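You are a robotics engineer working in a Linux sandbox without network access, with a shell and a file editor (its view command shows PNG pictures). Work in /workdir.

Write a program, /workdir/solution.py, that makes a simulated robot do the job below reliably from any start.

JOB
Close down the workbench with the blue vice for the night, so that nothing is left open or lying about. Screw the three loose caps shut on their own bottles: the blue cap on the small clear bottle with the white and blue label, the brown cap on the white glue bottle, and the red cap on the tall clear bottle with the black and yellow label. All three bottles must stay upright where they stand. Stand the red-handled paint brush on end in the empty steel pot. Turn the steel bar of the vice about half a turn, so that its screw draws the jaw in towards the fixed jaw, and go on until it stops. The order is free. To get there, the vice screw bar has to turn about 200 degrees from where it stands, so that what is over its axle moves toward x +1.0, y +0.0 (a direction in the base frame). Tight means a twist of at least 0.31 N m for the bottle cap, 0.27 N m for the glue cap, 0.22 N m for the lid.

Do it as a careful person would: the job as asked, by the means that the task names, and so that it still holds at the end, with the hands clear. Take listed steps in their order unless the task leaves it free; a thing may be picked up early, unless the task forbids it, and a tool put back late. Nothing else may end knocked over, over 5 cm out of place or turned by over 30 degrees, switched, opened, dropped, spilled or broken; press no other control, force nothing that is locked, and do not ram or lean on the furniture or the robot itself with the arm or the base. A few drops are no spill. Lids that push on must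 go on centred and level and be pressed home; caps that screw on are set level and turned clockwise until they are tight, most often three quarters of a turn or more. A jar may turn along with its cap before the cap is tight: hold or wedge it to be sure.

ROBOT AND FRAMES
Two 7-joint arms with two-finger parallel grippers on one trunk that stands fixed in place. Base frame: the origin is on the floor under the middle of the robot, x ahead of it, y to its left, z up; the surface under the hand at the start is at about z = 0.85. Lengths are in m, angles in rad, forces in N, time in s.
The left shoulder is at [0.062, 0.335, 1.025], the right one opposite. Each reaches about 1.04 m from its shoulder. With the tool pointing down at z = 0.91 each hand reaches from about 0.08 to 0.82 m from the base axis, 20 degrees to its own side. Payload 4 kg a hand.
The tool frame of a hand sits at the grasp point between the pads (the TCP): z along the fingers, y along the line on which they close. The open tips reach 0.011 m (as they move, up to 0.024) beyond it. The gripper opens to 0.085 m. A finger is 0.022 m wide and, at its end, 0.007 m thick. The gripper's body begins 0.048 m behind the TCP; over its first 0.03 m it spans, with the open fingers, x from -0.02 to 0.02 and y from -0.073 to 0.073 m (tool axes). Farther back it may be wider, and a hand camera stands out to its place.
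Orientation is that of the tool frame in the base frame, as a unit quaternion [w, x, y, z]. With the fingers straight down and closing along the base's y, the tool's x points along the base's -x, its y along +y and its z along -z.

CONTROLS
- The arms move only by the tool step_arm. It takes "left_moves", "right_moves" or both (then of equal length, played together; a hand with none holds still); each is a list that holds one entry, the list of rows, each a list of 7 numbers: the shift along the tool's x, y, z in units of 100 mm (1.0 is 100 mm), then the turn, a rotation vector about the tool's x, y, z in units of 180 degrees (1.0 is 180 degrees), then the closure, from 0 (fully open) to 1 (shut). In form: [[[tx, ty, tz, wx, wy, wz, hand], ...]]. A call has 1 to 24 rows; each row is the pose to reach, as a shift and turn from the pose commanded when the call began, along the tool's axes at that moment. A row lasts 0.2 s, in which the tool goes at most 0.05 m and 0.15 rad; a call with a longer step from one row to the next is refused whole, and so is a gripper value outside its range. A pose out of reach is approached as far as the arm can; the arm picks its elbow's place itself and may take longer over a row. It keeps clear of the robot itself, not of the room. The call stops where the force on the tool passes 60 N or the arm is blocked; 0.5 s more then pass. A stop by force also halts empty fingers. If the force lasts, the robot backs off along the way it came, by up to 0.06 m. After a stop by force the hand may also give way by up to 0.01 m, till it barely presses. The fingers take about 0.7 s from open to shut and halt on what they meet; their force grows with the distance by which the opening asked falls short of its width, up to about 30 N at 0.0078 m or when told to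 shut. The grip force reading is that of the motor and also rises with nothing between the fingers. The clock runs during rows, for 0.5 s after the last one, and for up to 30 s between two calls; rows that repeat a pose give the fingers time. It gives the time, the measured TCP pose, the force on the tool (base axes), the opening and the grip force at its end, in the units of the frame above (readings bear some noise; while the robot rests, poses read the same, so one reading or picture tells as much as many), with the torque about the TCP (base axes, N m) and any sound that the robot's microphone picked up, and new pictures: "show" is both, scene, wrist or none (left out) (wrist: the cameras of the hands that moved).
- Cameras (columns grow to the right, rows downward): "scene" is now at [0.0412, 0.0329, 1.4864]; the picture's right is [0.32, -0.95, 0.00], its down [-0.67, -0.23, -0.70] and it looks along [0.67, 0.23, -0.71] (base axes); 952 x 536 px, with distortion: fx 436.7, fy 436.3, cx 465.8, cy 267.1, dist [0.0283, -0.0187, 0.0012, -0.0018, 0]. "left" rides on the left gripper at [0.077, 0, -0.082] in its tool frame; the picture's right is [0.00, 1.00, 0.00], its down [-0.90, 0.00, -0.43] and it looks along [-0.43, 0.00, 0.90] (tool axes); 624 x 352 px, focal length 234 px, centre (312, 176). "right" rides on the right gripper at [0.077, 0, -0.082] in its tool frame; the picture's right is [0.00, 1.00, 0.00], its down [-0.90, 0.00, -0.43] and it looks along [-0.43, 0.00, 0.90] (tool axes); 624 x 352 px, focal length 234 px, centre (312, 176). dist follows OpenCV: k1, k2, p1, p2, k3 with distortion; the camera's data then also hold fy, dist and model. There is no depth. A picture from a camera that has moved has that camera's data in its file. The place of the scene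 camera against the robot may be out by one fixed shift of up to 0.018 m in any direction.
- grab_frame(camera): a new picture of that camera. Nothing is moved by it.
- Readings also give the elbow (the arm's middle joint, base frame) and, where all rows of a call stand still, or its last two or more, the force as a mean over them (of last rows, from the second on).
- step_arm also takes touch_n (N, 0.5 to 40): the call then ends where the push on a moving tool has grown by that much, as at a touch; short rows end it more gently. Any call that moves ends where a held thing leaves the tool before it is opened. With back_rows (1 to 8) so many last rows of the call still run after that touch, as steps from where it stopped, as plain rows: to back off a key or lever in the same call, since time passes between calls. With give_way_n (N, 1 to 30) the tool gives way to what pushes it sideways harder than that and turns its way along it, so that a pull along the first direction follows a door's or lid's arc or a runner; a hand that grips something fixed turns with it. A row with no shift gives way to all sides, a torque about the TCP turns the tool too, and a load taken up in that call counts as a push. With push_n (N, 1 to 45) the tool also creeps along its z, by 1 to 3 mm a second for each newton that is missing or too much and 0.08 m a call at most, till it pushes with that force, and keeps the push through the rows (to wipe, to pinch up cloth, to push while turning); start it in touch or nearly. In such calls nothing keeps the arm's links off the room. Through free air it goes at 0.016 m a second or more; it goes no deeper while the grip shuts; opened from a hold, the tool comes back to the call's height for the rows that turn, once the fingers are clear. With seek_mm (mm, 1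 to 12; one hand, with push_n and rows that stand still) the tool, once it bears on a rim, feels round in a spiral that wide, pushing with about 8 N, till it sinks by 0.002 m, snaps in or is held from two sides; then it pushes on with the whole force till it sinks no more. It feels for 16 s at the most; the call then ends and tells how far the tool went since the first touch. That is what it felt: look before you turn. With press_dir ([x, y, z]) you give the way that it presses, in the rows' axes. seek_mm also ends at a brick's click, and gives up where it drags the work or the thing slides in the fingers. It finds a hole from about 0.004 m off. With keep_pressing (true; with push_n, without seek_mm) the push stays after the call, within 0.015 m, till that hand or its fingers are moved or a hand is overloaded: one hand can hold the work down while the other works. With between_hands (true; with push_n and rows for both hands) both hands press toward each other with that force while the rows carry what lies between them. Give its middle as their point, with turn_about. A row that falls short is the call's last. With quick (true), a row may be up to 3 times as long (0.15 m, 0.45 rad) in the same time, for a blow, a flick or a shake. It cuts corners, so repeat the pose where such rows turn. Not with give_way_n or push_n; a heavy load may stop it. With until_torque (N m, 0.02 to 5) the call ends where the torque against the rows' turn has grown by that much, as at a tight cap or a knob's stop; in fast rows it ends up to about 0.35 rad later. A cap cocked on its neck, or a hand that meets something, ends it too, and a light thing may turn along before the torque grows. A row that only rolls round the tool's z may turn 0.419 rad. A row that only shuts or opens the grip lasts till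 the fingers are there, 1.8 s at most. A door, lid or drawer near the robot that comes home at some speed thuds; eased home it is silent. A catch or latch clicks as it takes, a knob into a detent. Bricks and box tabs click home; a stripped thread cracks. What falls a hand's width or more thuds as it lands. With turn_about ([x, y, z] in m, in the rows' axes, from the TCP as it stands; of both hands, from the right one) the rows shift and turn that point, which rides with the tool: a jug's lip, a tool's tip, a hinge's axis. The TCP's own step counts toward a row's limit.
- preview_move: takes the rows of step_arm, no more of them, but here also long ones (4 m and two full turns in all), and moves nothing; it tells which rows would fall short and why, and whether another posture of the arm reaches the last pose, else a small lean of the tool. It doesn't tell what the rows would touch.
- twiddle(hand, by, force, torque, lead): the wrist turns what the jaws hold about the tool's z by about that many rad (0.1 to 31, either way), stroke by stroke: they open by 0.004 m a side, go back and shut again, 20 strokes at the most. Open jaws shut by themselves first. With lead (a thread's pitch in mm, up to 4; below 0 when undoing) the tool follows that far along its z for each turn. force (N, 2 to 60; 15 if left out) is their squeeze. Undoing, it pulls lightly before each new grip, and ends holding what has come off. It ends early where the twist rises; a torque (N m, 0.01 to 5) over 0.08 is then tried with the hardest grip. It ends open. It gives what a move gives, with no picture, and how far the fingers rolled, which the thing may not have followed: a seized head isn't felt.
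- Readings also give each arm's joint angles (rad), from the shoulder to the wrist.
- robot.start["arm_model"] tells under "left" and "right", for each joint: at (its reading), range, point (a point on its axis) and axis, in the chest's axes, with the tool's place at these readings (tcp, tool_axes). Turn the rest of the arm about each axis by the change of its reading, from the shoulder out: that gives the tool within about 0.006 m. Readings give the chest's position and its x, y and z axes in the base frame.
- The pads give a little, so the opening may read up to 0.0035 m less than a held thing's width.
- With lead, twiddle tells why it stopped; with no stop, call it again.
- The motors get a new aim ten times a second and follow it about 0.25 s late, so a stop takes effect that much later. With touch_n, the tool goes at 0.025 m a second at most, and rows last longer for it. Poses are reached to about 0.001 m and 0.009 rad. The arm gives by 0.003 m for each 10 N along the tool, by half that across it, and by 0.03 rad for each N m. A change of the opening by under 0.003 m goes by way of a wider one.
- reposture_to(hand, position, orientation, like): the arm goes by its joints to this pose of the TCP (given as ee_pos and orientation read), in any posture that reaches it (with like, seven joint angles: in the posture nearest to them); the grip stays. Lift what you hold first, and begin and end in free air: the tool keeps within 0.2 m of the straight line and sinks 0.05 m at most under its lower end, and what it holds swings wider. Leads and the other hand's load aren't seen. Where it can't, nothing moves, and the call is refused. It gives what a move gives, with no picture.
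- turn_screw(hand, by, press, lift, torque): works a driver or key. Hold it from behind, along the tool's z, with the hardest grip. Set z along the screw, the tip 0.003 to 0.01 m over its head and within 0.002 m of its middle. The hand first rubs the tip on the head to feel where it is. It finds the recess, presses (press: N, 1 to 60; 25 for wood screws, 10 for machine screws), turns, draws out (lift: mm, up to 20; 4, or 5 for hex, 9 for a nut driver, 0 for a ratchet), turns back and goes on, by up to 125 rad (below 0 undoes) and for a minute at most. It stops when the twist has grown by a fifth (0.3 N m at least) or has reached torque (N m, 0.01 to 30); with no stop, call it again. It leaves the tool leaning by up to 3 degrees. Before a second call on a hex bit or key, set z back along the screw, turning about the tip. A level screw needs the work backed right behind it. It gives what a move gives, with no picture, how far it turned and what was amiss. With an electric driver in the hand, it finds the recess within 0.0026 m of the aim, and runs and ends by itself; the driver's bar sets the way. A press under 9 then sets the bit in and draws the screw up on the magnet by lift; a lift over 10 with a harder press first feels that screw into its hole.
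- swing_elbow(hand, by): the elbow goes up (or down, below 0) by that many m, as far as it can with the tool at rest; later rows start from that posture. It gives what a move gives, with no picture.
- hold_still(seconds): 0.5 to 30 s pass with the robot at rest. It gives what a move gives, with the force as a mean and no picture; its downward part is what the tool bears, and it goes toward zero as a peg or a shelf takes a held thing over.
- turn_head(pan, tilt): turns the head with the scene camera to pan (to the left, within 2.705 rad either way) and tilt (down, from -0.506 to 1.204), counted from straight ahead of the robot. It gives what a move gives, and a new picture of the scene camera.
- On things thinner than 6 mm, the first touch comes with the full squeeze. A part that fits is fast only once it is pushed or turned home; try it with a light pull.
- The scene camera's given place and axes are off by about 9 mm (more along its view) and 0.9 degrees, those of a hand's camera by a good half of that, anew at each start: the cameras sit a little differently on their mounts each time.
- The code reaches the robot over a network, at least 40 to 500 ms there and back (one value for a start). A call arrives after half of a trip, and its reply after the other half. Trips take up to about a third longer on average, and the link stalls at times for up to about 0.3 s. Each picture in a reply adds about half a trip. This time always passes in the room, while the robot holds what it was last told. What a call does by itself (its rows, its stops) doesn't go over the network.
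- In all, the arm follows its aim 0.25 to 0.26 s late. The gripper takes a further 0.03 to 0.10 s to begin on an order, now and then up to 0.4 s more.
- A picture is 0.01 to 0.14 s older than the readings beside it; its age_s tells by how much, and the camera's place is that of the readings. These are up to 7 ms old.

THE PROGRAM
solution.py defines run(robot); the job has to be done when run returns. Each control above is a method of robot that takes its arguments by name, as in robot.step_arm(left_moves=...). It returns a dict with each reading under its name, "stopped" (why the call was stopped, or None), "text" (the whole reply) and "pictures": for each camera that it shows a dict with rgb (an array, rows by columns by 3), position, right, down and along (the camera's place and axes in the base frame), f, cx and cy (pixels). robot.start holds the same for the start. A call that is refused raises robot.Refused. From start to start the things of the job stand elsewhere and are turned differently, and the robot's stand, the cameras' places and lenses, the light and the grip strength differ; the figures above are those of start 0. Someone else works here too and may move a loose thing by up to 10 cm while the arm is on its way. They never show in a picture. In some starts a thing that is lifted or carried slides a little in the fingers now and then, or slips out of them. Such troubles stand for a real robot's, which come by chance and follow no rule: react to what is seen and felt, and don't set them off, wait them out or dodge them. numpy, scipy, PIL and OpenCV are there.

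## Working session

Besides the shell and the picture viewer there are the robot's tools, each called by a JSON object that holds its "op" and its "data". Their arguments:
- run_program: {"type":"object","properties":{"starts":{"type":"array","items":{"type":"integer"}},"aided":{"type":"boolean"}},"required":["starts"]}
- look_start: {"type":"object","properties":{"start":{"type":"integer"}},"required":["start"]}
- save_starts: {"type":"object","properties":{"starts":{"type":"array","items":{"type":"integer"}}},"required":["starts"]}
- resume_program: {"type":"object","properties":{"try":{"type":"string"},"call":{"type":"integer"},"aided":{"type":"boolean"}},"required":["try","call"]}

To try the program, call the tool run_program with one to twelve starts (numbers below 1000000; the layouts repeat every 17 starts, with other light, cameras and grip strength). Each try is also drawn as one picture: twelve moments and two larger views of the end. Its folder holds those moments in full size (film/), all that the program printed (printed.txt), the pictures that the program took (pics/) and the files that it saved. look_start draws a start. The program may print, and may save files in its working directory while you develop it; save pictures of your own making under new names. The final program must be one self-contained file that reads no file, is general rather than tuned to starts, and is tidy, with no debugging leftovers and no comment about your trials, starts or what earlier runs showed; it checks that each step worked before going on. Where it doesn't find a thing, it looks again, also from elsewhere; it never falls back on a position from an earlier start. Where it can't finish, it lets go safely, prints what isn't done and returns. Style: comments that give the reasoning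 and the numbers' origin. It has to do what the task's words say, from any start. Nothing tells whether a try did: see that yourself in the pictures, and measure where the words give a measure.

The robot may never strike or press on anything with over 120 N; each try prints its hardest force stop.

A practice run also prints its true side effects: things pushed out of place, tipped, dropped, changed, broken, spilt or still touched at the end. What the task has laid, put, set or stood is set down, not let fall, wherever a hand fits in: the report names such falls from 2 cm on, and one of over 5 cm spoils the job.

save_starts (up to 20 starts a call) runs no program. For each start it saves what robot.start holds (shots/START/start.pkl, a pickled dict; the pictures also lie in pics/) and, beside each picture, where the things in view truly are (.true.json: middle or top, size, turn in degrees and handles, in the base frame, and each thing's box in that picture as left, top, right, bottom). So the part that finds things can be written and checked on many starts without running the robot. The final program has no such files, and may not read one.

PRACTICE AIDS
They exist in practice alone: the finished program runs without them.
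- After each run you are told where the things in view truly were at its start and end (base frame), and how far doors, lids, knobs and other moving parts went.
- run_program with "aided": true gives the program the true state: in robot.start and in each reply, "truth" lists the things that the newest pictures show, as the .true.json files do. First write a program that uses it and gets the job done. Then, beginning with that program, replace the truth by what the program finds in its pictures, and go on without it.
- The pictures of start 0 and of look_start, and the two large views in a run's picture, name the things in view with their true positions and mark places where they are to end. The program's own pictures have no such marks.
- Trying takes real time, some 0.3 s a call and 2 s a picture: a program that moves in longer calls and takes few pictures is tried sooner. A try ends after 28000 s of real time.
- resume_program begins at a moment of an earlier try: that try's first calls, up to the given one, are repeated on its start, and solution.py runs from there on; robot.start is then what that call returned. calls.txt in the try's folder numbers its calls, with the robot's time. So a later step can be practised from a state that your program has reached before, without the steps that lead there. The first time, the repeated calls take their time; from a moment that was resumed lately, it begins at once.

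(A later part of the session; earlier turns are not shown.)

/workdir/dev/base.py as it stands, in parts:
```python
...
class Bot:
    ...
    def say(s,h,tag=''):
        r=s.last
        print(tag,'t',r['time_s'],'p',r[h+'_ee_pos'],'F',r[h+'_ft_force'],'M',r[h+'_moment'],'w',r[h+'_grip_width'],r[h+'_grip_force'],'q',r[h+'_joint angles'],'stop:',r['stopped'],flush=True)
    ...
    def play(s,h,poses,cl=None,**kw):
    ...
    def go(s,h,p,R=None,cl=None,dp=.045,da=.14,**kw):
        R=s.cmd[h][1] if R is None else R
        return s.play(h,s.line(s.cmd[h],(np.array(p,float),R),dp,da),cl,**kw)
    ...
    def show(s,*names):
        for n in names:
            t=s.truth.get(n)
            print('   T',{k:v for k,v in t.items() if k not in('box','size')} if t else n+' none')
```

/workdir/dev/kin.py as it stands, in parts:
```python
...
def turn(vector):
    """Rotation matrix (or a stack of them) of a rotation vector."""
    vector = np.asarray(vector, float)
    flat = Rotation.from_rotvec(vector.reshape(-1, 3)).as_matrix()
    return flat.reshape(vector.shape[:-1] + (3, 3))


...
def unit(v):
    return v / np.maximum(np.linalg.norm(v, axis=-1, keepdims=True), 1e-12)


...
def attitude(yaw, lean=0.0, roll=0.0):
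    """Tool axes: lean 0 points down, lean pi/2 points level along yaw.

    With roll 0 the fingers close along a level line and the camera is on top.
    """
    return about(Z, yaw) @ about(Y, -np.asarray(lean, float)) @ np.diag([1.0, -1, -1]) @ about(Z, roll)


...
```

View /workdir/dev/v.jpg

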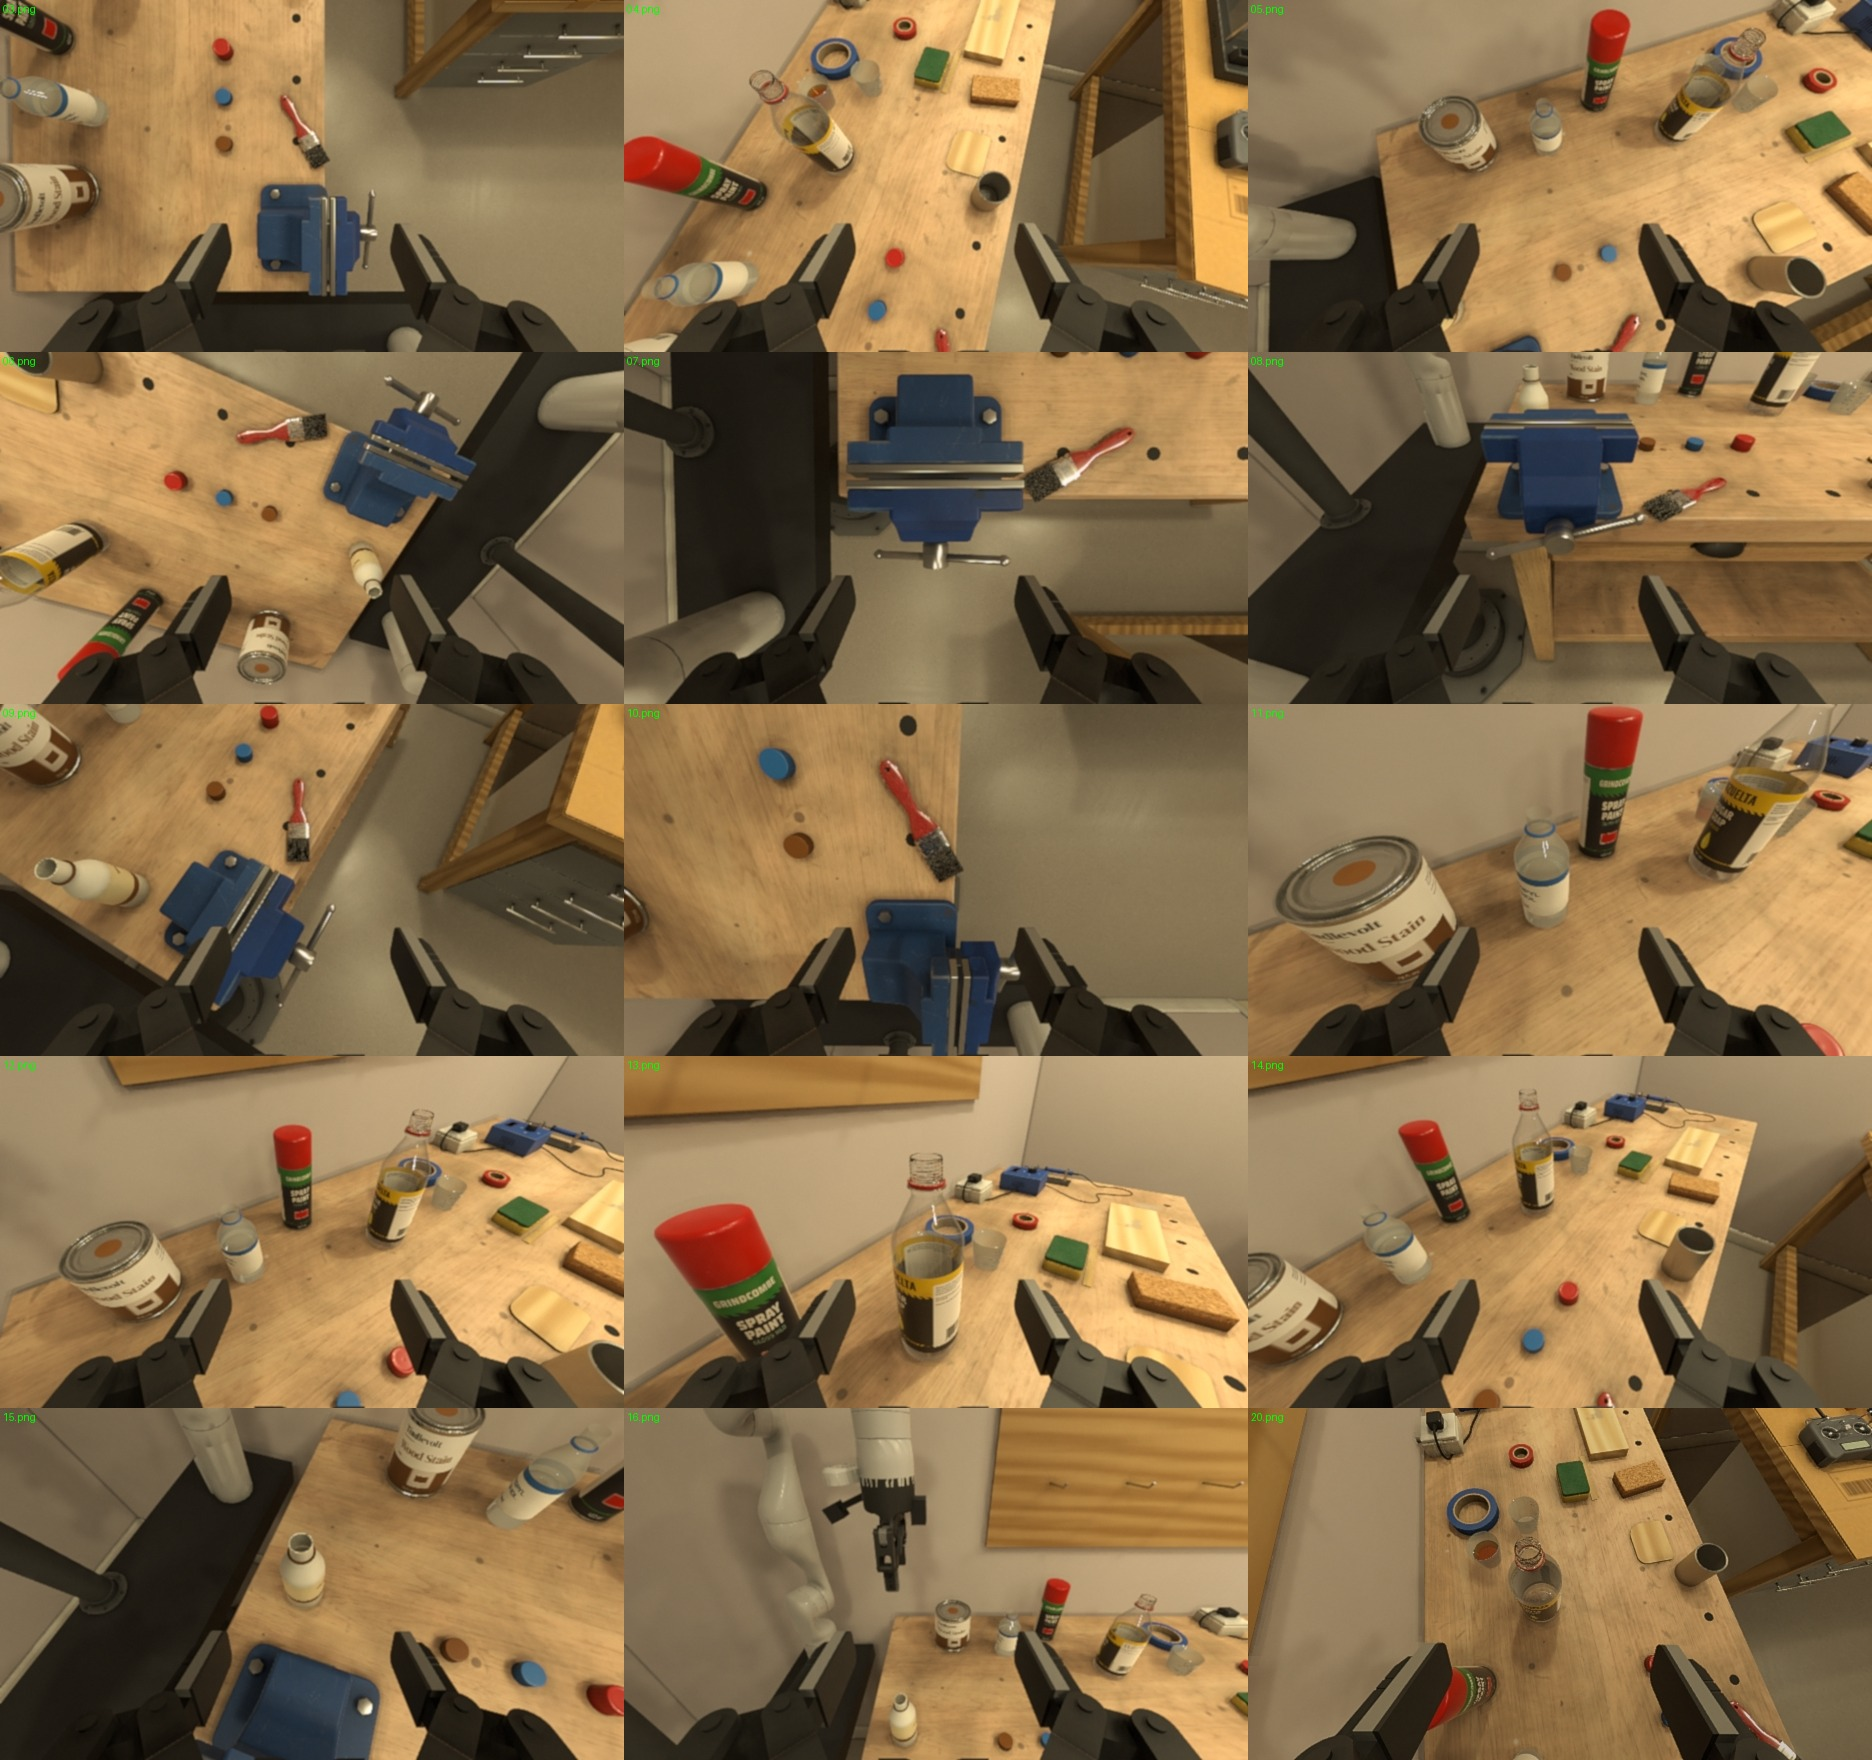

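```bash
cd /workdir
cat > dev/cam.py <<'E'
import cv2
from scipy.optimize import least_squares
from kin import *

BENCH_Z = 0.85  # given with the task; the calibration checks it


class View:
    """One picture, with the camera's place corrected by its mount error."""

    def __init__(self, camera, picture, mounts, hidden=None):
        self.camera, self.mounts = camera, mounts
        self.rgb = np.ascontiguousarray(picture["rgb"])
        self.given = np.array(picture["position"], float)
        axes = np.column_stack([picture["right"], picture["down"], picture["along"]])
        self.given_axes = Rotation.from_matrix(axes).as_matrix()
        self.focal = np.array([picture["f"], picture.get("fy", picture["f"])], float)
        # The centre is given from the picture's corner; array indices count from a pixel's middle.
        self.centre = np.array([picture["cx"], picture["cy"]], float) - 0.5
        self.dist = np.array(picture.get("dist", np.zeros(5)), float)
        self.hidden = np.zeros(self.rgb.shape[:2], bool) if hidden is None else hidden

    def place(self, mount=None):
        mount = self.mounts[self.camera] if mount is None else mount
        return self.given + self.given_axes @ mount[:3], self.given_axes @ turn(mount[3:])

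    def project(self, points):
        """Pixels of base-frame points; those behind or far beside the view land outside."""
        origin, axes = self.place()
        local = (np.asarray(points) - origin) @ axes
        xy = local[..., :2] / np.maximum(local[..., 2:], 1e-3)
        r2 = (xy ** 2).sum(-1, keepdims=True)
        if self.dist.any():
            k1, k2, p1, p2, k3 = self.dist
            x, y = xy[..., :1], xy[..., 1:]
            skew = np.concatenate([2 * p1 * x * y + p2 * (r2 + 2 * x * x),
                                   p1 * (r2 + 2 * y * y) + 2 * p2 * x * y], -1)
            xy = xy * (1 + r2 * (k1 + r2 * (k2 + r2 * k3))) + skew
        return np.where((local[..., 2:] > 0.01) & (r2 < 2.6), xy * self.focal + self.centre, -99.0)

    def slopes(self, pixels):
        """Ray directions of pixels in the camera's own axes."""
        xy = (np.asarray(pixels, float) - self.centre) / self.focal
        if self.dist.any():
            xy = cv2.undistortPoints(xy.reshape(-1, 1, 2), np.eye(3), self.dist).reshape(xy.shape)
        return np.concatenate([xy, np.ones_like(xy[..., :1])], -1)

    def ground(self, slopes, z, mount=None):
        origin, axes = self.place(mount)
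        rays = slopes @ axes.T
        return origin + rays * ((z - origin[2]) / np.minimum(rays[..., 2:], -1e-3))


def sample(image, pixels):
    """Bilinear lookup at any array of pixels; zero outside the picture."""
    flat = pixels.reshape(-1, 2).astype(np.float32)
    padded = np.concatenate([flat, np.zeros((-len(flat) % 512, 2), np.float32)]).reshape(-1, 512, 2)
    out = cv2.remap(image, padded, None, cv2.INTER_LINEAR)
    return out.reshape((-1,) + image.shape[2:])[:len(flat)].reshape(pixels.shape[:-1] + image.shape[2:])
E
cat > dev/t_cal.py <<'E'
import sys,pickle,time,itertools
sys.path.insert(0,'/workdir/dev')
from cam import *
np.set_printoptions(precision=4,suppress=True,linewidth=160)
st,log=pickle.load(open('/workdir/runs/004_start0/log.pkl','rb'))
mounts={c:np.zeros(6) for c in('left','right','scene')}
V=[View(l['cam'],l['pic'],mounts) for l in log]
def grain(v,z,step=.0015):
    xs=np.arange(.15,1.25,step); ys=np.arange(-.45,.7,step)
    P=np.stack([*np.meshgrid(xs,ys,indexing='ij'),np.full((len(xs),len(ys)),z)],-1)
    uv=v.project(P)
    L=np.log(v.rgb.astype(np.float32)+8)
    Ls=cv2.GaussianBlur(L,(0,0),1.5)
    rg=Ls[...,0]-Ls[...,1]; gb=Ls[...,1]-Ls[...,2]
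    wood=(rg>.17)&(rg<.42)&(gb>.24)&(gb<.6)&(Ls[...,1]>4)
    wood=cv2.morphologyEx(wood.astype(np.uint8),cv2.MORPH_CLOSE,np.ones((3,3)))
    g=sample(L.mean(-1),uv); m=sample(wood.astype(np.float32),uv)>.99
    o=v.place()[0]; d=np.linalg.norm(P-o,axis=-1)
    m&=d*d/(o[2]-z)/v.focal[0]<.004
    m=cv2.erode(m.astype(np.uint8),np.ones((5,5))).astype(np.float32)
    bl=lambda s:cv2.GaussianBlur(g*m,(0,0),s)/np.maximum(cv2.GaussianBlur(m,(0,0),s),1e-3)
    return (bl(1.)-bl(4.))*m,m,P
def cal(V,z=.85):
  for rnd,srch in enumerate((20,5,3)):
    G=[grain(v,z) for v in V]
    if rnd==2:
        cv2.imwrite('/workdir/dev/v.jpg',np.hstack([np.clip(128+g[0][::-1,::-1]*2500,0,255) for g in G[:3]]).astype(np.uint8))
    P=G[0][2]; H=20; M=[]
    for i,j in itertools.combinations(range(len(V)),2):
        both=cv2.blur(G[i][1]*G[j][1],(2*H+1,2*H+1)); a=[];b=[]
        for r in range(H+srch,P.shape[0]-H-srch-1,30):
            for c in range(H+srch,P.shape[1]-H-srch-1,30):
                if both[r,c]<.8: continue
                s=cv2.matchTemplate(G[j][0][r-H-srch:r+H+srch+1,c-H-srch:c+H+srch+1],G[i][0][r-H:r+H+1,c-H:c+H+1],cv2.TM_CCOEFF_NORMED)
                u,w=np.unravel_index(s.argmax(),s.shape)
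                if s[u,w]<.55 or min(u,w)==0 or max(u,w)==2*srch: continue
                n=s[u-1:u+2,w-1:w+2]
                gr=np.array([n[2,1]-n[0,1],n[1,2]-n[1,0]])/2
                x=(n[2,2]+n[0,0]-n[0,2]-n[2,0])/4
                Hs=np.array([[n[2,1]+n[0,1]-2*n[1,1],x],[x,n[1,2]+n[1,0]-2*n[1,1]]])
                if np.linalg.eigvalsh(Hs)[1]>-.01: continue
                d=np.array([u,w])-srch-np.linalg.solve(Hs,gr)
                a.append(P[r,c]); b.append(P[r,c]+[d[0]*.0015,d[1]*.0015,0])
        if a: M.append((i,j,V[i].slopes(V[i].project(np.array(a))),V[j].slopes(V[j].project(np.array(b)))))
    cams=list(mounts)
    def res(x):
        m={c:x[6*k:6*k+6] for k,c in enumerate(cams)}
        out=[(V[i].ground(a,x[-1],m[V[i].camera])-V[j].ground(b,x[-1],m[V[j].camera]))[:,:2].ravel()*1000 for i,j,a,b in M]
        return np.concatenate(out+[x[:-1]/np.tile([.01]*3+[.02]*3,3),[(x[-1]-.85)/.005]])
    x=np.concatenate([mounts[c] for c in cams]+[[z]])
    if rnd==0: x=least_squares(res,x,loss='soft_l1',f_scale=1.,x_scale=.01).x
    s=least_squares(res,x,loss='cauchy',f_scale=.5,x_scale=.01); x=s.x
    for k,c in enumerate(cams): mounts[c]=x[6*k:6*k+6]
    z=x[-1]
    print(rnd,sum(len(m[2]) for m in M),np.median(abs(s.fun)),z,mounts)
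  return z
if __name__=='__main__':
  for sel in ([3,4,5,6,19,20,21,22,0],[3,4,5,6,7,9,10,11,12,13,14,15,19,20,21,22,0],[7,9,10,11,12,13,14,15],[3,4,5,19,20,21]):
    for c in mounts: mounts[c]=np.zeros(6)
    t=time.time(); cal([V[i] for i in sel]); print(time.time()-t)
E
python3 dev/t_cal.py
```

```text
0 1790 0.2655067815756085 0.8473561361145804 {'left': array([ 0.0032, -0.0024,  0.0196, -0.0014,  0.0049, -0.0098]), 'right': array([ 0.0005, -0.0042, -0.0046, -0.0106, -0.0019, -0.0008]), 'scene': array([-0.0041, -0.0067,  0.0218,  0.0046, -0.0051,  0.0098])}
1 1755 0.2011810282636084 0.8473087290499554 {'left': array([ 0.0032, -0.0024,  0.0197, -0.0012,  0.0051, -0.0099]), 'right': array([ 0.0006, -0.0041, -0.0047, -0.0104, -0.002 , -0.0009]), 'scene': array([-0.0043, -0.0064,  0.0219,  0.005 , -0.005 ,  0.0097])}
2 1720 0.1955353370456936 0.8473257471006892 {'left': array([ 0.0031, -0.0023,  0.0197, -0.0012,  0.0051, -0.01  ]), 'right': array([ 0.0005, -0.0041, -0.0046, -0.0104, -0.0019, -0.0009]), 'scene': array([-0.0043, -0.0065,  0.0218,  0.0049, -0.005 ,  0.0096])}
8.42426586151123
0 3629 0.3507493776724324 0.8483276364915022 {'left': array([ 0.0034, -0.0018,  0.0191, -0.0001,  0.0047, -0.0097]), 'right': array([ 0.0003, -0.0035, -0.0054, -0.0095, -0.0015, -0.001 ]), 'scene': array([-0.0035, -0.0065,  0.0217,  0.0055, -0.0059,  0.0098])}
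1 3699 0.30326275215092346 0.848278834336525 {'left': array([ 0.0034, -0.0014,  0.0192,  0.0006,  0.0049, -0.0098]), 'right': array([ 0.0003, -0.0035, -0.0054, -0.0096, -0.0016, -0.0011]), 'scene': array([-0.0038, -0.0063,  0.0218,  0.0057, -0.0055,  0.0097])}
2 3645 0.3016492993570541 0.8482853706863873 {'left': array([ 0.0033, -0.0015,  0.0192,  0.0006,  0.005 , -0.0099]), 'right': array([ 0.0003, -0.0035, -0.0054, -0.0097, -0.0016, -0.0011]), 'scene': array([-0.0038, -0.0064,  0.0218,  0.0057, -0.0055,  0.0097])}
18.536455631256104
0 239 0.1838990042609817 0.8496252318284088 {'left': array([0., 0., 0., 0., 0., 0.]), 'right': array([ 0.0008, -0.0034, -0.0062, -0.0095, -0.0023, -0.001 ]), 'scene': array([0., 0., 0., 0., 0., 0.])}
1 273 0.14661201992116624 0.8495476699356891 {'left': array([0., 0., 0., 0., 0., 0.]), 'right': array([ 0.0008, -0.0035, -0.0062, -0.0098, -0.0022, -0.001 ]), 'scene': array([0., 0., 0., 0., 0., 0.])}
2 269 0.14818558955642658 0.849507653919117 {'left': array([0., 0., 0., 0., 0., 0.]), 'right': array([ 0.0007, -0.0035, -0.0061, -0.0099, -0.0023, -0.001 ]), 'scene': array([0., 0., 0., 0., 0., 0.])}
3.6828863620758057
0 656 0.2575223197911203 0.8455917396378124 {'left': array([ 0.0032, -0.0022,  0.0209, -0.0013,  0.0048, -0.0101]), 'right': array([ 0.0007, -0.0035, -0.0034, -0.0102, -0.0019, -0.0004]), 'scene': array([0., 0., 0., 0., 0., 0.])}
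1 623 0.17337168393394276 0.8454046192272808 {'left': array([ 0.0032, -0.0021,  0.0211, -0.0011,  0.005 , -0.0101]), 'right': array([ 0.0007, -0.0032, -0.0033, -0.0097, -0.0019, -0.0004]), 'scene': array([0., 0., 0., 0., 0., 0.])}
2 615 0.16216487322839868 0.8455362791858503 {'left': array([ 0.0032, -0.0021,  0.0211, -0.0011,  0.005 , -0.0102]), 'right': array([ 0.0006, -0.0033, -0.0034, -0.0099, -0.0018, -0.0005]), 'scene': array([0., 0., 0., 0., 0., 0.])}
3.5231704711914062
```

```bash
cd /workdir; cat > dev/t_cal2.py <<'E'
import sys
sys.path.insert(0,'/workdir/dev')
src=open('/workdir/dev/t_cal.py').read().split("if __name__")[0].replace("  return z","  return z,M")
exec(src)
sel=[3,4,5,6,7,9,10,11,12,13,14,15,19,20,21,22]
W=[V[i] for i in sel]
z,M=cal(W)
cams=['left','right']
def fit(free,fixz):
    def res(x,ret=False):
        m={c:x[10*k:10*k+10]*free for k,c in enumerate(cams)}
        zz=.85 if fixz else x[-1]
        def g(v,a):
            p=m[v.camera]; a=a.copy(); r2=(a[:,:2]**2).sum(1,keepdims=True)
            a[:,:2]=a[:,:2]*(1+p[6]+p[7]*r2)+p[8:10]
            return v.ground(a,zz,p[:6])
        out=[(g(W[i],a)-g(W[j],b))[:,:2]*1000 for i,j,a,b in M]
        if ret: return out
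        return np.concatenate([o.ravel() for o in out]+[x[:-1]/.05,[(x[-1]-.85)/.005]])
    x=np.concatenate([np.r_[mounts[c],0,0,0,0] for c in cams]+[[.85]])
    s=least_squares(res,x,loss='cauchy',f_scale=.5,x_scale=.01)
    print(free,fixz,np.median(abs(s.fun)),s.x[-1],'\n',s.x[:10],'\n',s.x[10:20])
    return res(s.x,True)
fit(np.array([1]*6+[0,0,0,0]),True)
fit(np.array([1]*6+[1,0,0,0]),True)
fit(np.array([1]*6+[1,1,0,0]),False)
o=fit(np.array([1]*6+[1,1,1,1]),False)
for k in range(len(W)):
    r=np.concatenate([x*(1 if i==k else -1) for x,(i,j,a,b) in zip(o,M) if k in(i,j)] or [np.zeros((1,2))])
    print(sel[k],len(r),np.median(r,0),W[k].given,log[sel[k]]['pic']['age_s'])
E
python3 dev/t_cal2.py | tail -n +4
```

```text
[1 1 1 1 1 1 0 0 0 0] True 0.4154710553274932 0.85 
 [ 0.005  -0.0005  0.0189  0.0027  0.0028 -0.0089 -0.      0.      0.      0.    ] 
 [ 0.0004 -0.0036 -0.0064 -0.0097 -0.0015 -0.0014  0.      0.      0.      0.    ]
[1 1 1 1 1 1 1 0 0 0] True 0.3811753536136983 0.85 
 [ 0.004  -0.0011  0.0292  0.0014  0.0048 -0.0083  0.0246  0.      0.     -0.    ] 
 [ 0.0005 -0.0035 -0.0068 -0.0096 -0.0017 -0.0013 -0.0012  0.      0.      0.    ]
[1 1 1 1 1 1 1 1 0 0] False 0.30519720475802314 0.8484664218061226 
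 [ 0.0034 -0.0017  0.025   0.0002  0.0049 -0.0096  0.0128  0.002  -0.      0.    ] 
 [ 0.0003 -0.0035 -0.0061 -0.0095 -0.0017 -0.001  -0.0014 -0.0004  0.      0.    ]
[1 1 1 1 1 1 1 1 1 1] False 0.2909598621954057 0.8485332552151612 
 [ 0.0033  0.0002  0.0246  0.0002  0.005  -0.0096  0.0119  0.0021  0.0004 -0.0043] 
 [-0.0001 -0.0035 -0.006  -0.0099 -0.002  -0.001  -0.0008 -0.0004  0.0015 -0.0003]
3 510 [ 0.0716 -0.0024] [ 0.4842 -0.1003  1.3061] 0.031
4 355 [-0.1282 -0.2148] [ 0.7462 -0.0019  1.3116] 0.026
5 621 [-0.2421 -0.3802] [0.5485 0.0963 1.3117] 0.038
6 559 [ 0.2243 -0.0353] [ 0.5276 -0.1224  1.2814] 0.049
7 94 [ 0.0443 -0.0314] [ 0.3789 -0.1651  1.1561] 0.03
9 319 [0.3328 0.026 ] [ 0.4052 -0.1965  1.2114] 0.048
10 265 [-0.3978 -0.0065] [ 0.6258 -0.1     1.1309] 0.048
11 236 [0.1333 0.043 ] [0.5222 0.157  1.1   ] 0.047
12 335 [0.2054 0.3189] [0.5721 0.0571 1.2002] 0.047
13 42 [0.2428 0.1264] [0.7179 0.137  1.1336] 0.04
14 372 [0.3045 0.03  ] [ 0.5577 -0.029   1.1998] 0.021
15 343 [-0.1057 -0.1691] [ 0.3833 -0.0331  1.1615] 0.029
19 540 [0.0388 0.1561] [0.4847 0.2506 1.3057] 0.035
20 381 [-0.2756  0.2755] [0.7462 0.2522 1.332 ] 0.043
21 503 [-0.4869  0.0035] [0.5472 0.1033 1.3111] 0.023
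22 597 [0.1169 0.3103] [0.5266 0.2727 1.2808] 0.043
```

```bash
cd /workdir; cat > dev/g4.py <<'E'
import sys,pickle
sys.path.insert(0,'/workdir/dev')
from cam import *
np.set_printoptions(precision=4,suppress=True,linewidth=160)
st,log=pickle.load(open('/workdir/runs/004_start0/log.pkl','rb'))
mounts={'left': np.array([ 0.0033, -0.0015,  0.0192,  0.0006,  0.005 , -0.0099]), 'right': np.array([ 0.0005, -0.0035, -0.0058, -0.0097, -0.0018, -0.0011]), 'scene': np.array([-0.0038, -0.0064,  0.0218,  0.0057, -0.0055,  0.0097])}
V=[View(l['cam'],l['pic'],mounts) for l in log]
def plane(v,o,eu,ev,ur,vr,s=.0005,grid=.01,lab=2):
    us=np.arange(ur[0],ur[1],s); vs=np.arange(vr[1],vr[0],-s)
    P=np.array(o)+us[None,:,None]*np.array(eu)+vs[:,None,None]*np.array(ev)
    return deco(sample(v.rgb,v.project(P)),ur,vr,s,grid,lab)
def deco(im,ur,vr,s,grid,lab):
    im=np.ascontiguousarray((255*(im/255.)**.75).astype(np.uint8))
    for k in range(int(np.ceil(ur[0]/grid)),int(ur[1]/grid)+1):
        for l in range(int(np.ceil(vr[0]/grid)),int(vr[1]/grid)+1):
            x=int(round((k*grid-ur[0])/s)); y=int(round((vr[1]-l*grid)/s))
            cv2.circle(im,(x,y),1,(0,255,0) if k else (0,255,255),-1)
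            if k==int(np.ceil(ur[0]/grid)) and l%lab==0: cv2.putText(im,str(round(l*grid*1000)),(0,y+3),0,.35,(255,255,255))
            if l==int(np.ceil(vr[0]/grid)) and k%lab==0: cv2.putText(im,str(round(k*grid*1000)),(x-8,im.shape[0]-2),0,.35,(255,255,255))
    return im
def side(v,xy,r,h,s=.0004):
    c=np.array([*xy,.85]); d=v.place()[0]-c; d[2]=0; d=unit(d); e=np.cross(Z,d)
    a=plane(v,c,e,Z,(-r-.02,r+.02),(-.02,h),s)
    b=plane(v,c+d*r,e,Z,(-.03,.03),(-.02,h),s)
    return np.hstack([a,b])
def save(ims,axis=1):
    if axis==1:
        H=max(i.shape[0] for i in ims); o=np.hstack([np.pad(i,((H-i.shape[0],0),(0,4),(0,0))) for i in ims])
    else:
        W=max(i.shape[1] for i in ims); o=np.vstack([np.pad(i,((0,4),(0,W-i.shape[1]),(0,0))) for i in ims])
    cv2.imwrite('/workdir/dev/v.jpg',o[...,::-1],[1,93])
def tri(*obs):
    A=np.zeros((3,3));b=np.zeros(3)
    for k,uv in obs:
        o,R=V[k].place(); d=unit(R@V[k].slopes(np.array(uv,float))); M=np.eye(3)-np.outer(d,d); A+=M; b+=M@o
    return np.linalg.solve(A,b)
E
python3 - <<'E'
exec(open('/workdir/dev/g4.py').read())
save([side(V[11],(.608,.326),.029,.17),side(V[13],(.878,.257),.038,.26),side(V[15],(.333,.087),.026,.15),side(V[11],(.75,.395),.033,.23)])
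E
```

```text
(no output)
```

View /workdir/dev/v.jpg

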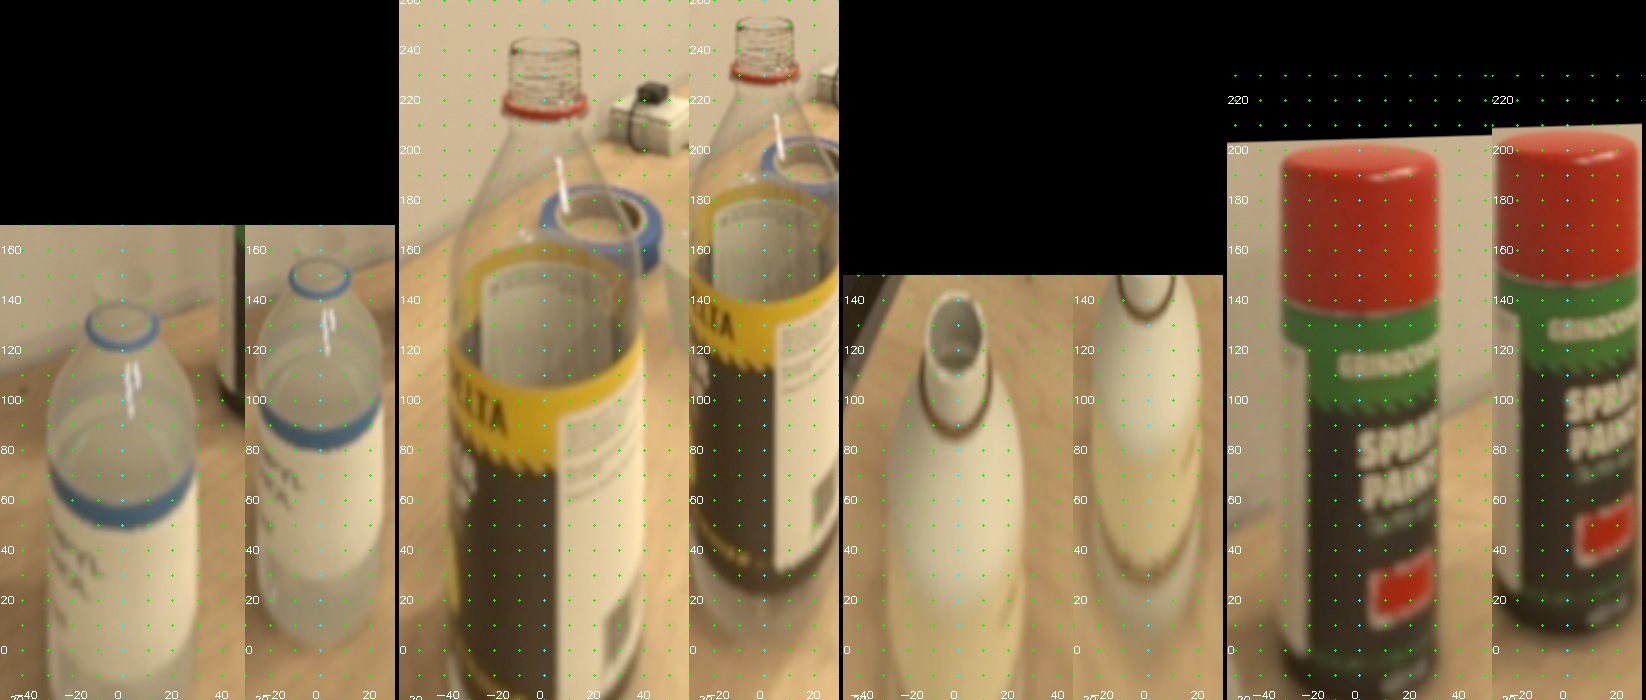

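```bash
cd /workdir; python3 - <<'E'
exec(open('/workdir/dev/g4.py').read())
o=[.38,-.199,.85]
a=[plane(V[8],o,X,Z,(-.11,.11),(-.02,.16),.0004),plane(V[7],[.38,-.199,.896],X,Y,(-.11,.11),(-.04,.14),.0004),plane(V[7],[.38,-.199,.99],X,Y,(-.11,.11),(-.0,.18),.0004)]
b=[plane(V[7],[.38,-.199,.86],X,Y,(-.11,.11),(.03,.21),.0004),plane(V[10],[.455,-.199,.85],-Y,Z,(-.20,.02),(-.02,.16),.0004),plane(V[10],[.568,-.082,.856],[.866,.5,0],[-.5,.866,0],(-.11,.11),(-.09,.09),.0004)]
save([np.hstack([i[:450,:550] for i in a]),np.hstack([i[:450,:550] for i in b])],0)
E
```

```text
(no output)
```

View /workdir/dev/v.jpg

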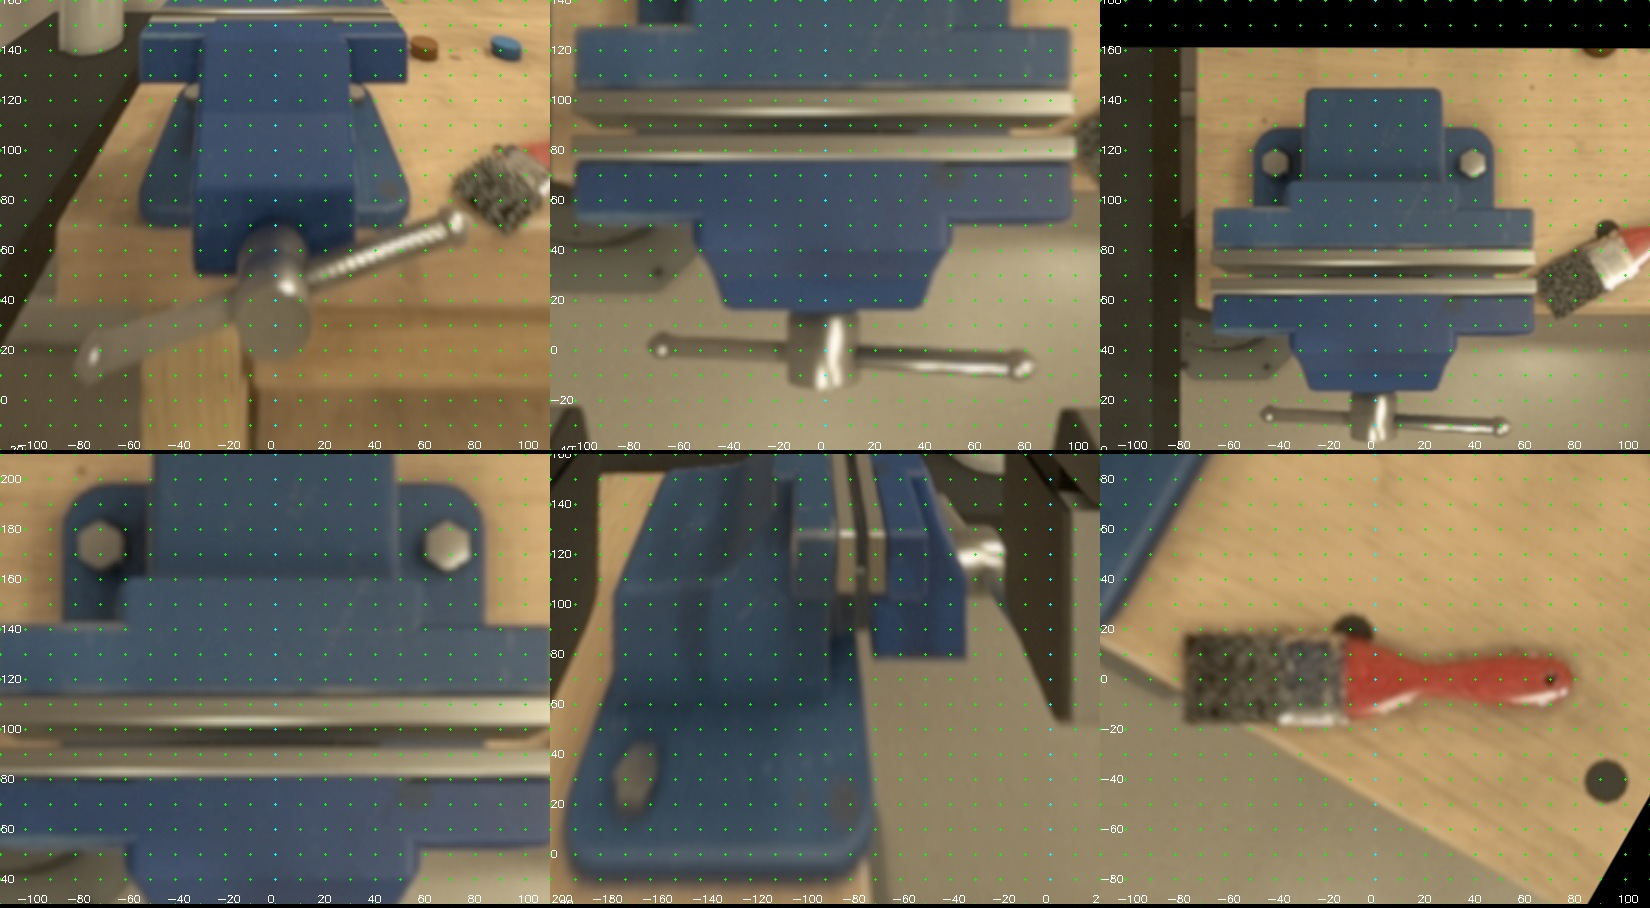

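```bash
cd /workdir; python3 - <<'E'
exec(open('/workdir/dev/g4.py').read())
def tool(l,h):
    q=l['last'][h+'_orientation']; return np.array(l['last'][h+'_ee_pos']),Rotation.from_quat([*q[1:],q[0]]).as_matrix()
p,R=tool(log[16],'left')
a=plane(V[16],p,R[:,0],-R[:,2],(-.13,.13),(-.04,.36),.0006)
p,R=tool(log[17],'right')
b=plane(V[17],p,R[:,0],-R[:,2],(-.13,.13),(-.04,.36),.0006)
p,R=tool(log[18],'right')
c=plane(V[18],p,R[:,1],-R[:,2],(-.13,.13),(-.04,.36),.0006)
p,R=tool(log[0],'left')
d=plane(V[0],p,R[:,1],-R[:,2],(-.13,.13),(-.04,.36),.0006)
save([a,b,c,d])
E
```

```text
(no output)
```

View /workdir/dev/v.jpg

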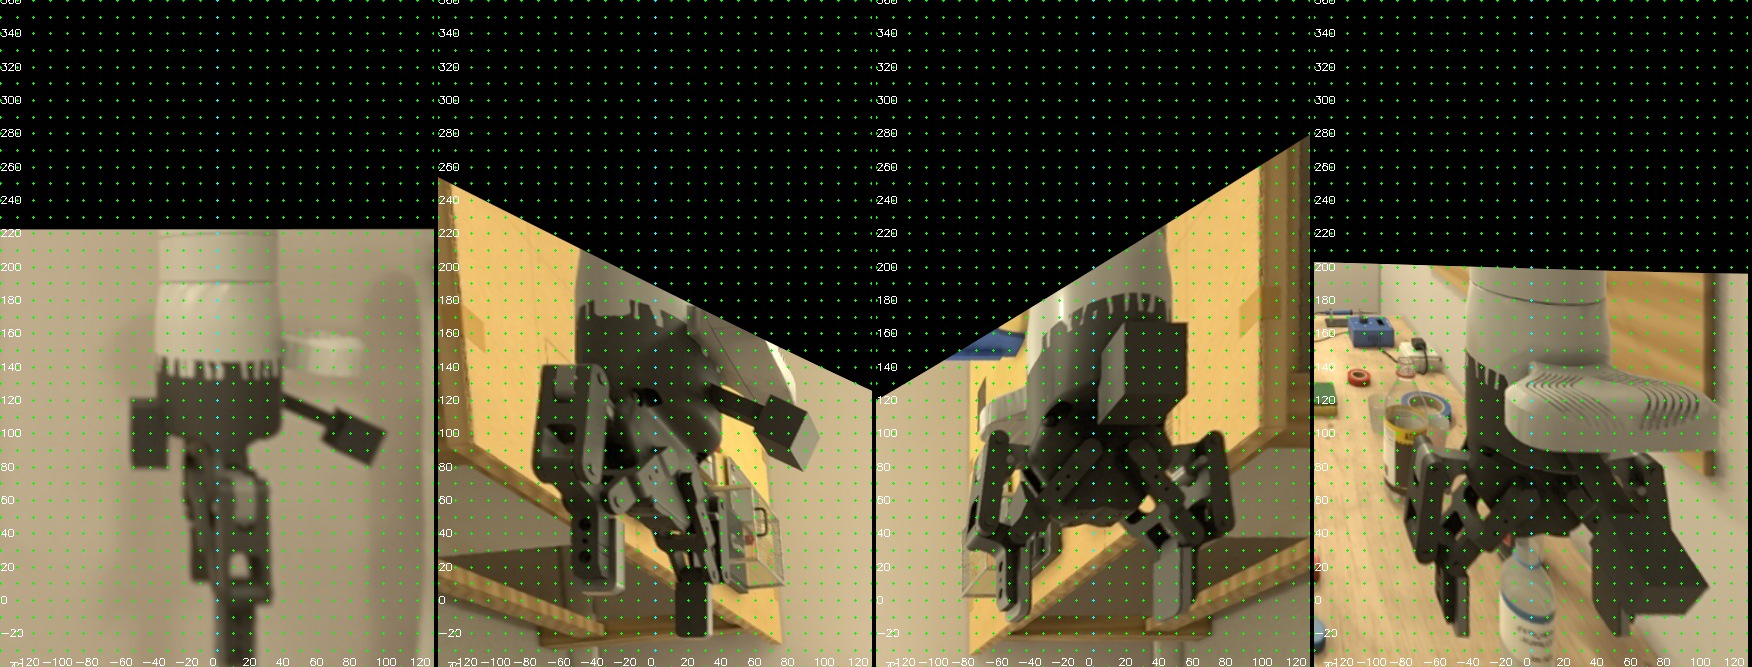

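```bash
cd /workdir
cat > dev/e4.py <<'E'
def run(robot):
    b=Bot(robot); h='right'
    b.play(h,[b.cmd[h]]*3,show='wrist'); b.show('glue cap','round glue bottle'); b.say(h)
    for off in ((.006,0),(0,.0045),(.0035,0),(0,-.0025),(-.0015,0)):
        bot=np.array(b.truth['round glue bottle']['centre'])
        b.go(h,[bot[0]+off[0],bot[1]+off[1],1.008]); b.play(h,[b.cmd[h]]*2)
        b.go(h,[bot[0]+off[0],bot[1]+off[1],.988],dp=.002,touch_n=4,show='wrist'); b.say(h,str(off)); b.show('glue cap','round glue bottle')
        b.play(h,[b.cmd[h]]*8,push_n=6,show='wrist'); b.say(h,'push'); b.show('glue cap','round glue bottle')
        r=b.go(h,[*b.cmd[h][0][:2],1.008],dp=.004,show='wrist'); b.say(h,'up'); b.show('glue cap','round glue bottle')
        if b.truth['round glue bottle']['centre'][2]>.917: break
E
cat dev/base.py dev/kin.py dev/e4.py > solution.py
```

```text
(no output)
```

{"op": "resume_program", "data": {"try": "runs/002_start0", "call": 6, "aided": true}}

```text
start 0: the program ran to its end; ended at 50 s after 26 calls; force stops 0; side effects: glue/cap is still touched; picture: runs/005_start0/film.png
truly, at the start (base frame, m): alcohol bottle middle [0.608, 0.326, 0.924], turned -96.0 degrees; round glue bottle middle [0.333, 0.087, 0.914], turned 128.0 degrees; sugar soap bottle middle [0.878, 0.257, 0.971], turned -116.0 degrees; paint brush middle [0.568, -0.082, 0.856], turned -150.0 degrees; brush pot middle [0.887, -0.064, 0.89], turned 179.0 degrees; vice screw bar middle [0.38, -0.199, 0.896], turned to 200.0 degrees (shut 0.0, open 200.0); vice jaw middle [0.38, -0.124, 0.92], slid to 0.0033 (shut 0.0, open 0.08); wood stain tin middle [0.45, 0.375, 0.909], turned -10.0 degrees; glue cap middle [0.544, 0.07, 0.858], turned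 -90.0 degrees
truly, at the end (base frame, m): alcohol bottle middle [0.608, 0.326, 0.924], turned -96.0 degrees; round glue bottle middle [0.332, 0.087, 0.925], turned 128.0 degrees; sugar soap bottle middle [0.878, 0.257, 0.971], turned -116.0 degrees; paint brush middle [0.568, -0.082, 0.856], turned -150.0 degrees; brush pot middle [0.887, -0.064, 0.89], turned 179.0 degrees; vice screw bar middle [0.38, -0.199, 0.896], turned to 200.0 degrees (shut 0.0, open 200.0); glue cap middle [0.332, 0.087, 0.988], turned -90.0 degrees; vice jaw middle [0.38, -0.124, 0.92], slid to 0.0033 (shut 0.0, open 0.08); wood stain tin middle [0.45, 0.375, 0.909], turned -10.0 degrees; bottle cap middle [0.634, 0.07, 0.858], turned -90.0 degrees; lid middle [0.724, 0.07, 0.861], turned -90.0 degrees
truly, parts that move: vice screw bar turns from 0 (shut) to 200 (open) degrees: 200 at the start, 200 to 200 on the way, 200 at the end; vice jaw slides from 0 (shut) to 80 (open) mm: 3.3 at the start, 3.3 to 3.3 on the way, 3.3 at the end
nd): the force on the tool changed by as much as was asked; the commanded pose now lies on the row's line, as far along as the tool got
   T {'name': 'glue cap', 'centre': [0.333, 0.085, 0.986], 'yaw': -90.0, 'tilt': 0, 'foot_top_z': [0.978, 0.994]}
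   T {'name': 'round glue bottle', 'centre': [0.333, 0.087, 0.914], 'yaw': 128.0, 'tilt': 0, 'foot_top_z': [0.85, 0.978]}
push t 40.5 p [0.3331, 0.0852, 1.0029] F [0.0, -0.7, 6.4] M [0.08, 0.05, 0.01] w 0.0294 30.0 q [0.925, 0.482, -0.098, 1.37, 0.045, 1.288, 2.117] stop: None
   T {'name': 'glue cap', 'centre': [0.333, 0.086, 0.986], 'yaw': -90.0, 'tilt': 0, 'foot_top_z': [0.978, 0.994]}
   T {'name': 'round glue bottle', 'centre': [0.333, 0.088, 0.914], 'yaw': 128.0, 'tilt': 0, 'foot_top_z': [0.85, 0.978]}
up t 41.7 p [0.3343, 0.0854, 1.0053] F [0.1, 0.0, 0.1] M [-0.03, -0.02, 0.02] w 0.0294 29.6 q [0.925, 0.485, -0.098, 1.354, 0.047, 1.304, 2.117] stop: None
   T {'name': 'glue cap', 'centre': [0.334, 0.086, 0.988], 'yaw': -90.0, 'tilt': 0, 'foot_top_z': [0.98, 0.996]}
   T {'name': 'round glue bottle', 'centre': [0.333, 0.087, 0.914], 'yaw': 128.0, 'tilt': 0, 'foot_top_z': [0.85, 0.978]}
(-0.0015, 0) t 46.0 p [0.3316, 0.0868, 0.9934] F [-0.2, 0.0, -0.9] M [0.0, 0.04, -0.02] w 0.0294 29.9 q [0.927, 0.494, -0.103, 1.381, 0.051, 1.271, 2.108] stop: stopped in row 8 (right hand): the force on the tool changed by as much as was asked; the commanded pose now lies on the row's line, as far along as the tool got
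   T {'name': 'glue cap', 'centre': [0.332, 0.087, 0.977], 'yaw': -90.0, 'tilt': 0, 'foot_top_z': [0.968, 0.985]}
   T {'name': 'round glue bottle', 'centre': [0.332, 0.087, 0.914], 'yaw': 128.0, 'tilt': 0, 'foot_top_z': [0.85, 0.978]}
push t 48.4 p [0.3317, 0.0871, 0.9933] F [-1.1, -1.8, 6.9] M [-0.1, 0.08, 0.02] w 0.0294 29.7 q [0.927, 0.494, -0.103, 1.381, 0.052, 1.271, 2.108] stop: None
   T {'name': 'glue cap', 'centre': [0.332, 0.087, 0.976], 'yaw': -90.0, 'tilt': 0, 'foot_top_z': [0.968, 0.984]}
   T {'name': 'round glue bottle', 'centre': [0.332, 0.087, 0.914], 'yaw': 128.0, 'tilt': 0, 'foot_top_z': [0.85, 0.978]}
up t 50.1 p [0.3315, 0.087, 1.0047] F [-0.8, 0.2, -0.6] M [-0.01, -0.02, 0.0] w 0.0294 29.6 q [0.925, 0.485, -0.106, 1.356, 0.052, 1.302, 2.108] stop: None
   T {'name': 'glue cap', 'centre': [0.332, 0.087, 0.988], 'yaw': -90.0, 'tilt': 0, 'foot_top_z': [0.98, 0.996]}
   T {'name': 'round glue bottle', 'centre': [0.332, 0.087, 0.925], 'yaw': 128.0, 'tilt': 0, 'foot_top_z': [0.861, 0.989]}
```

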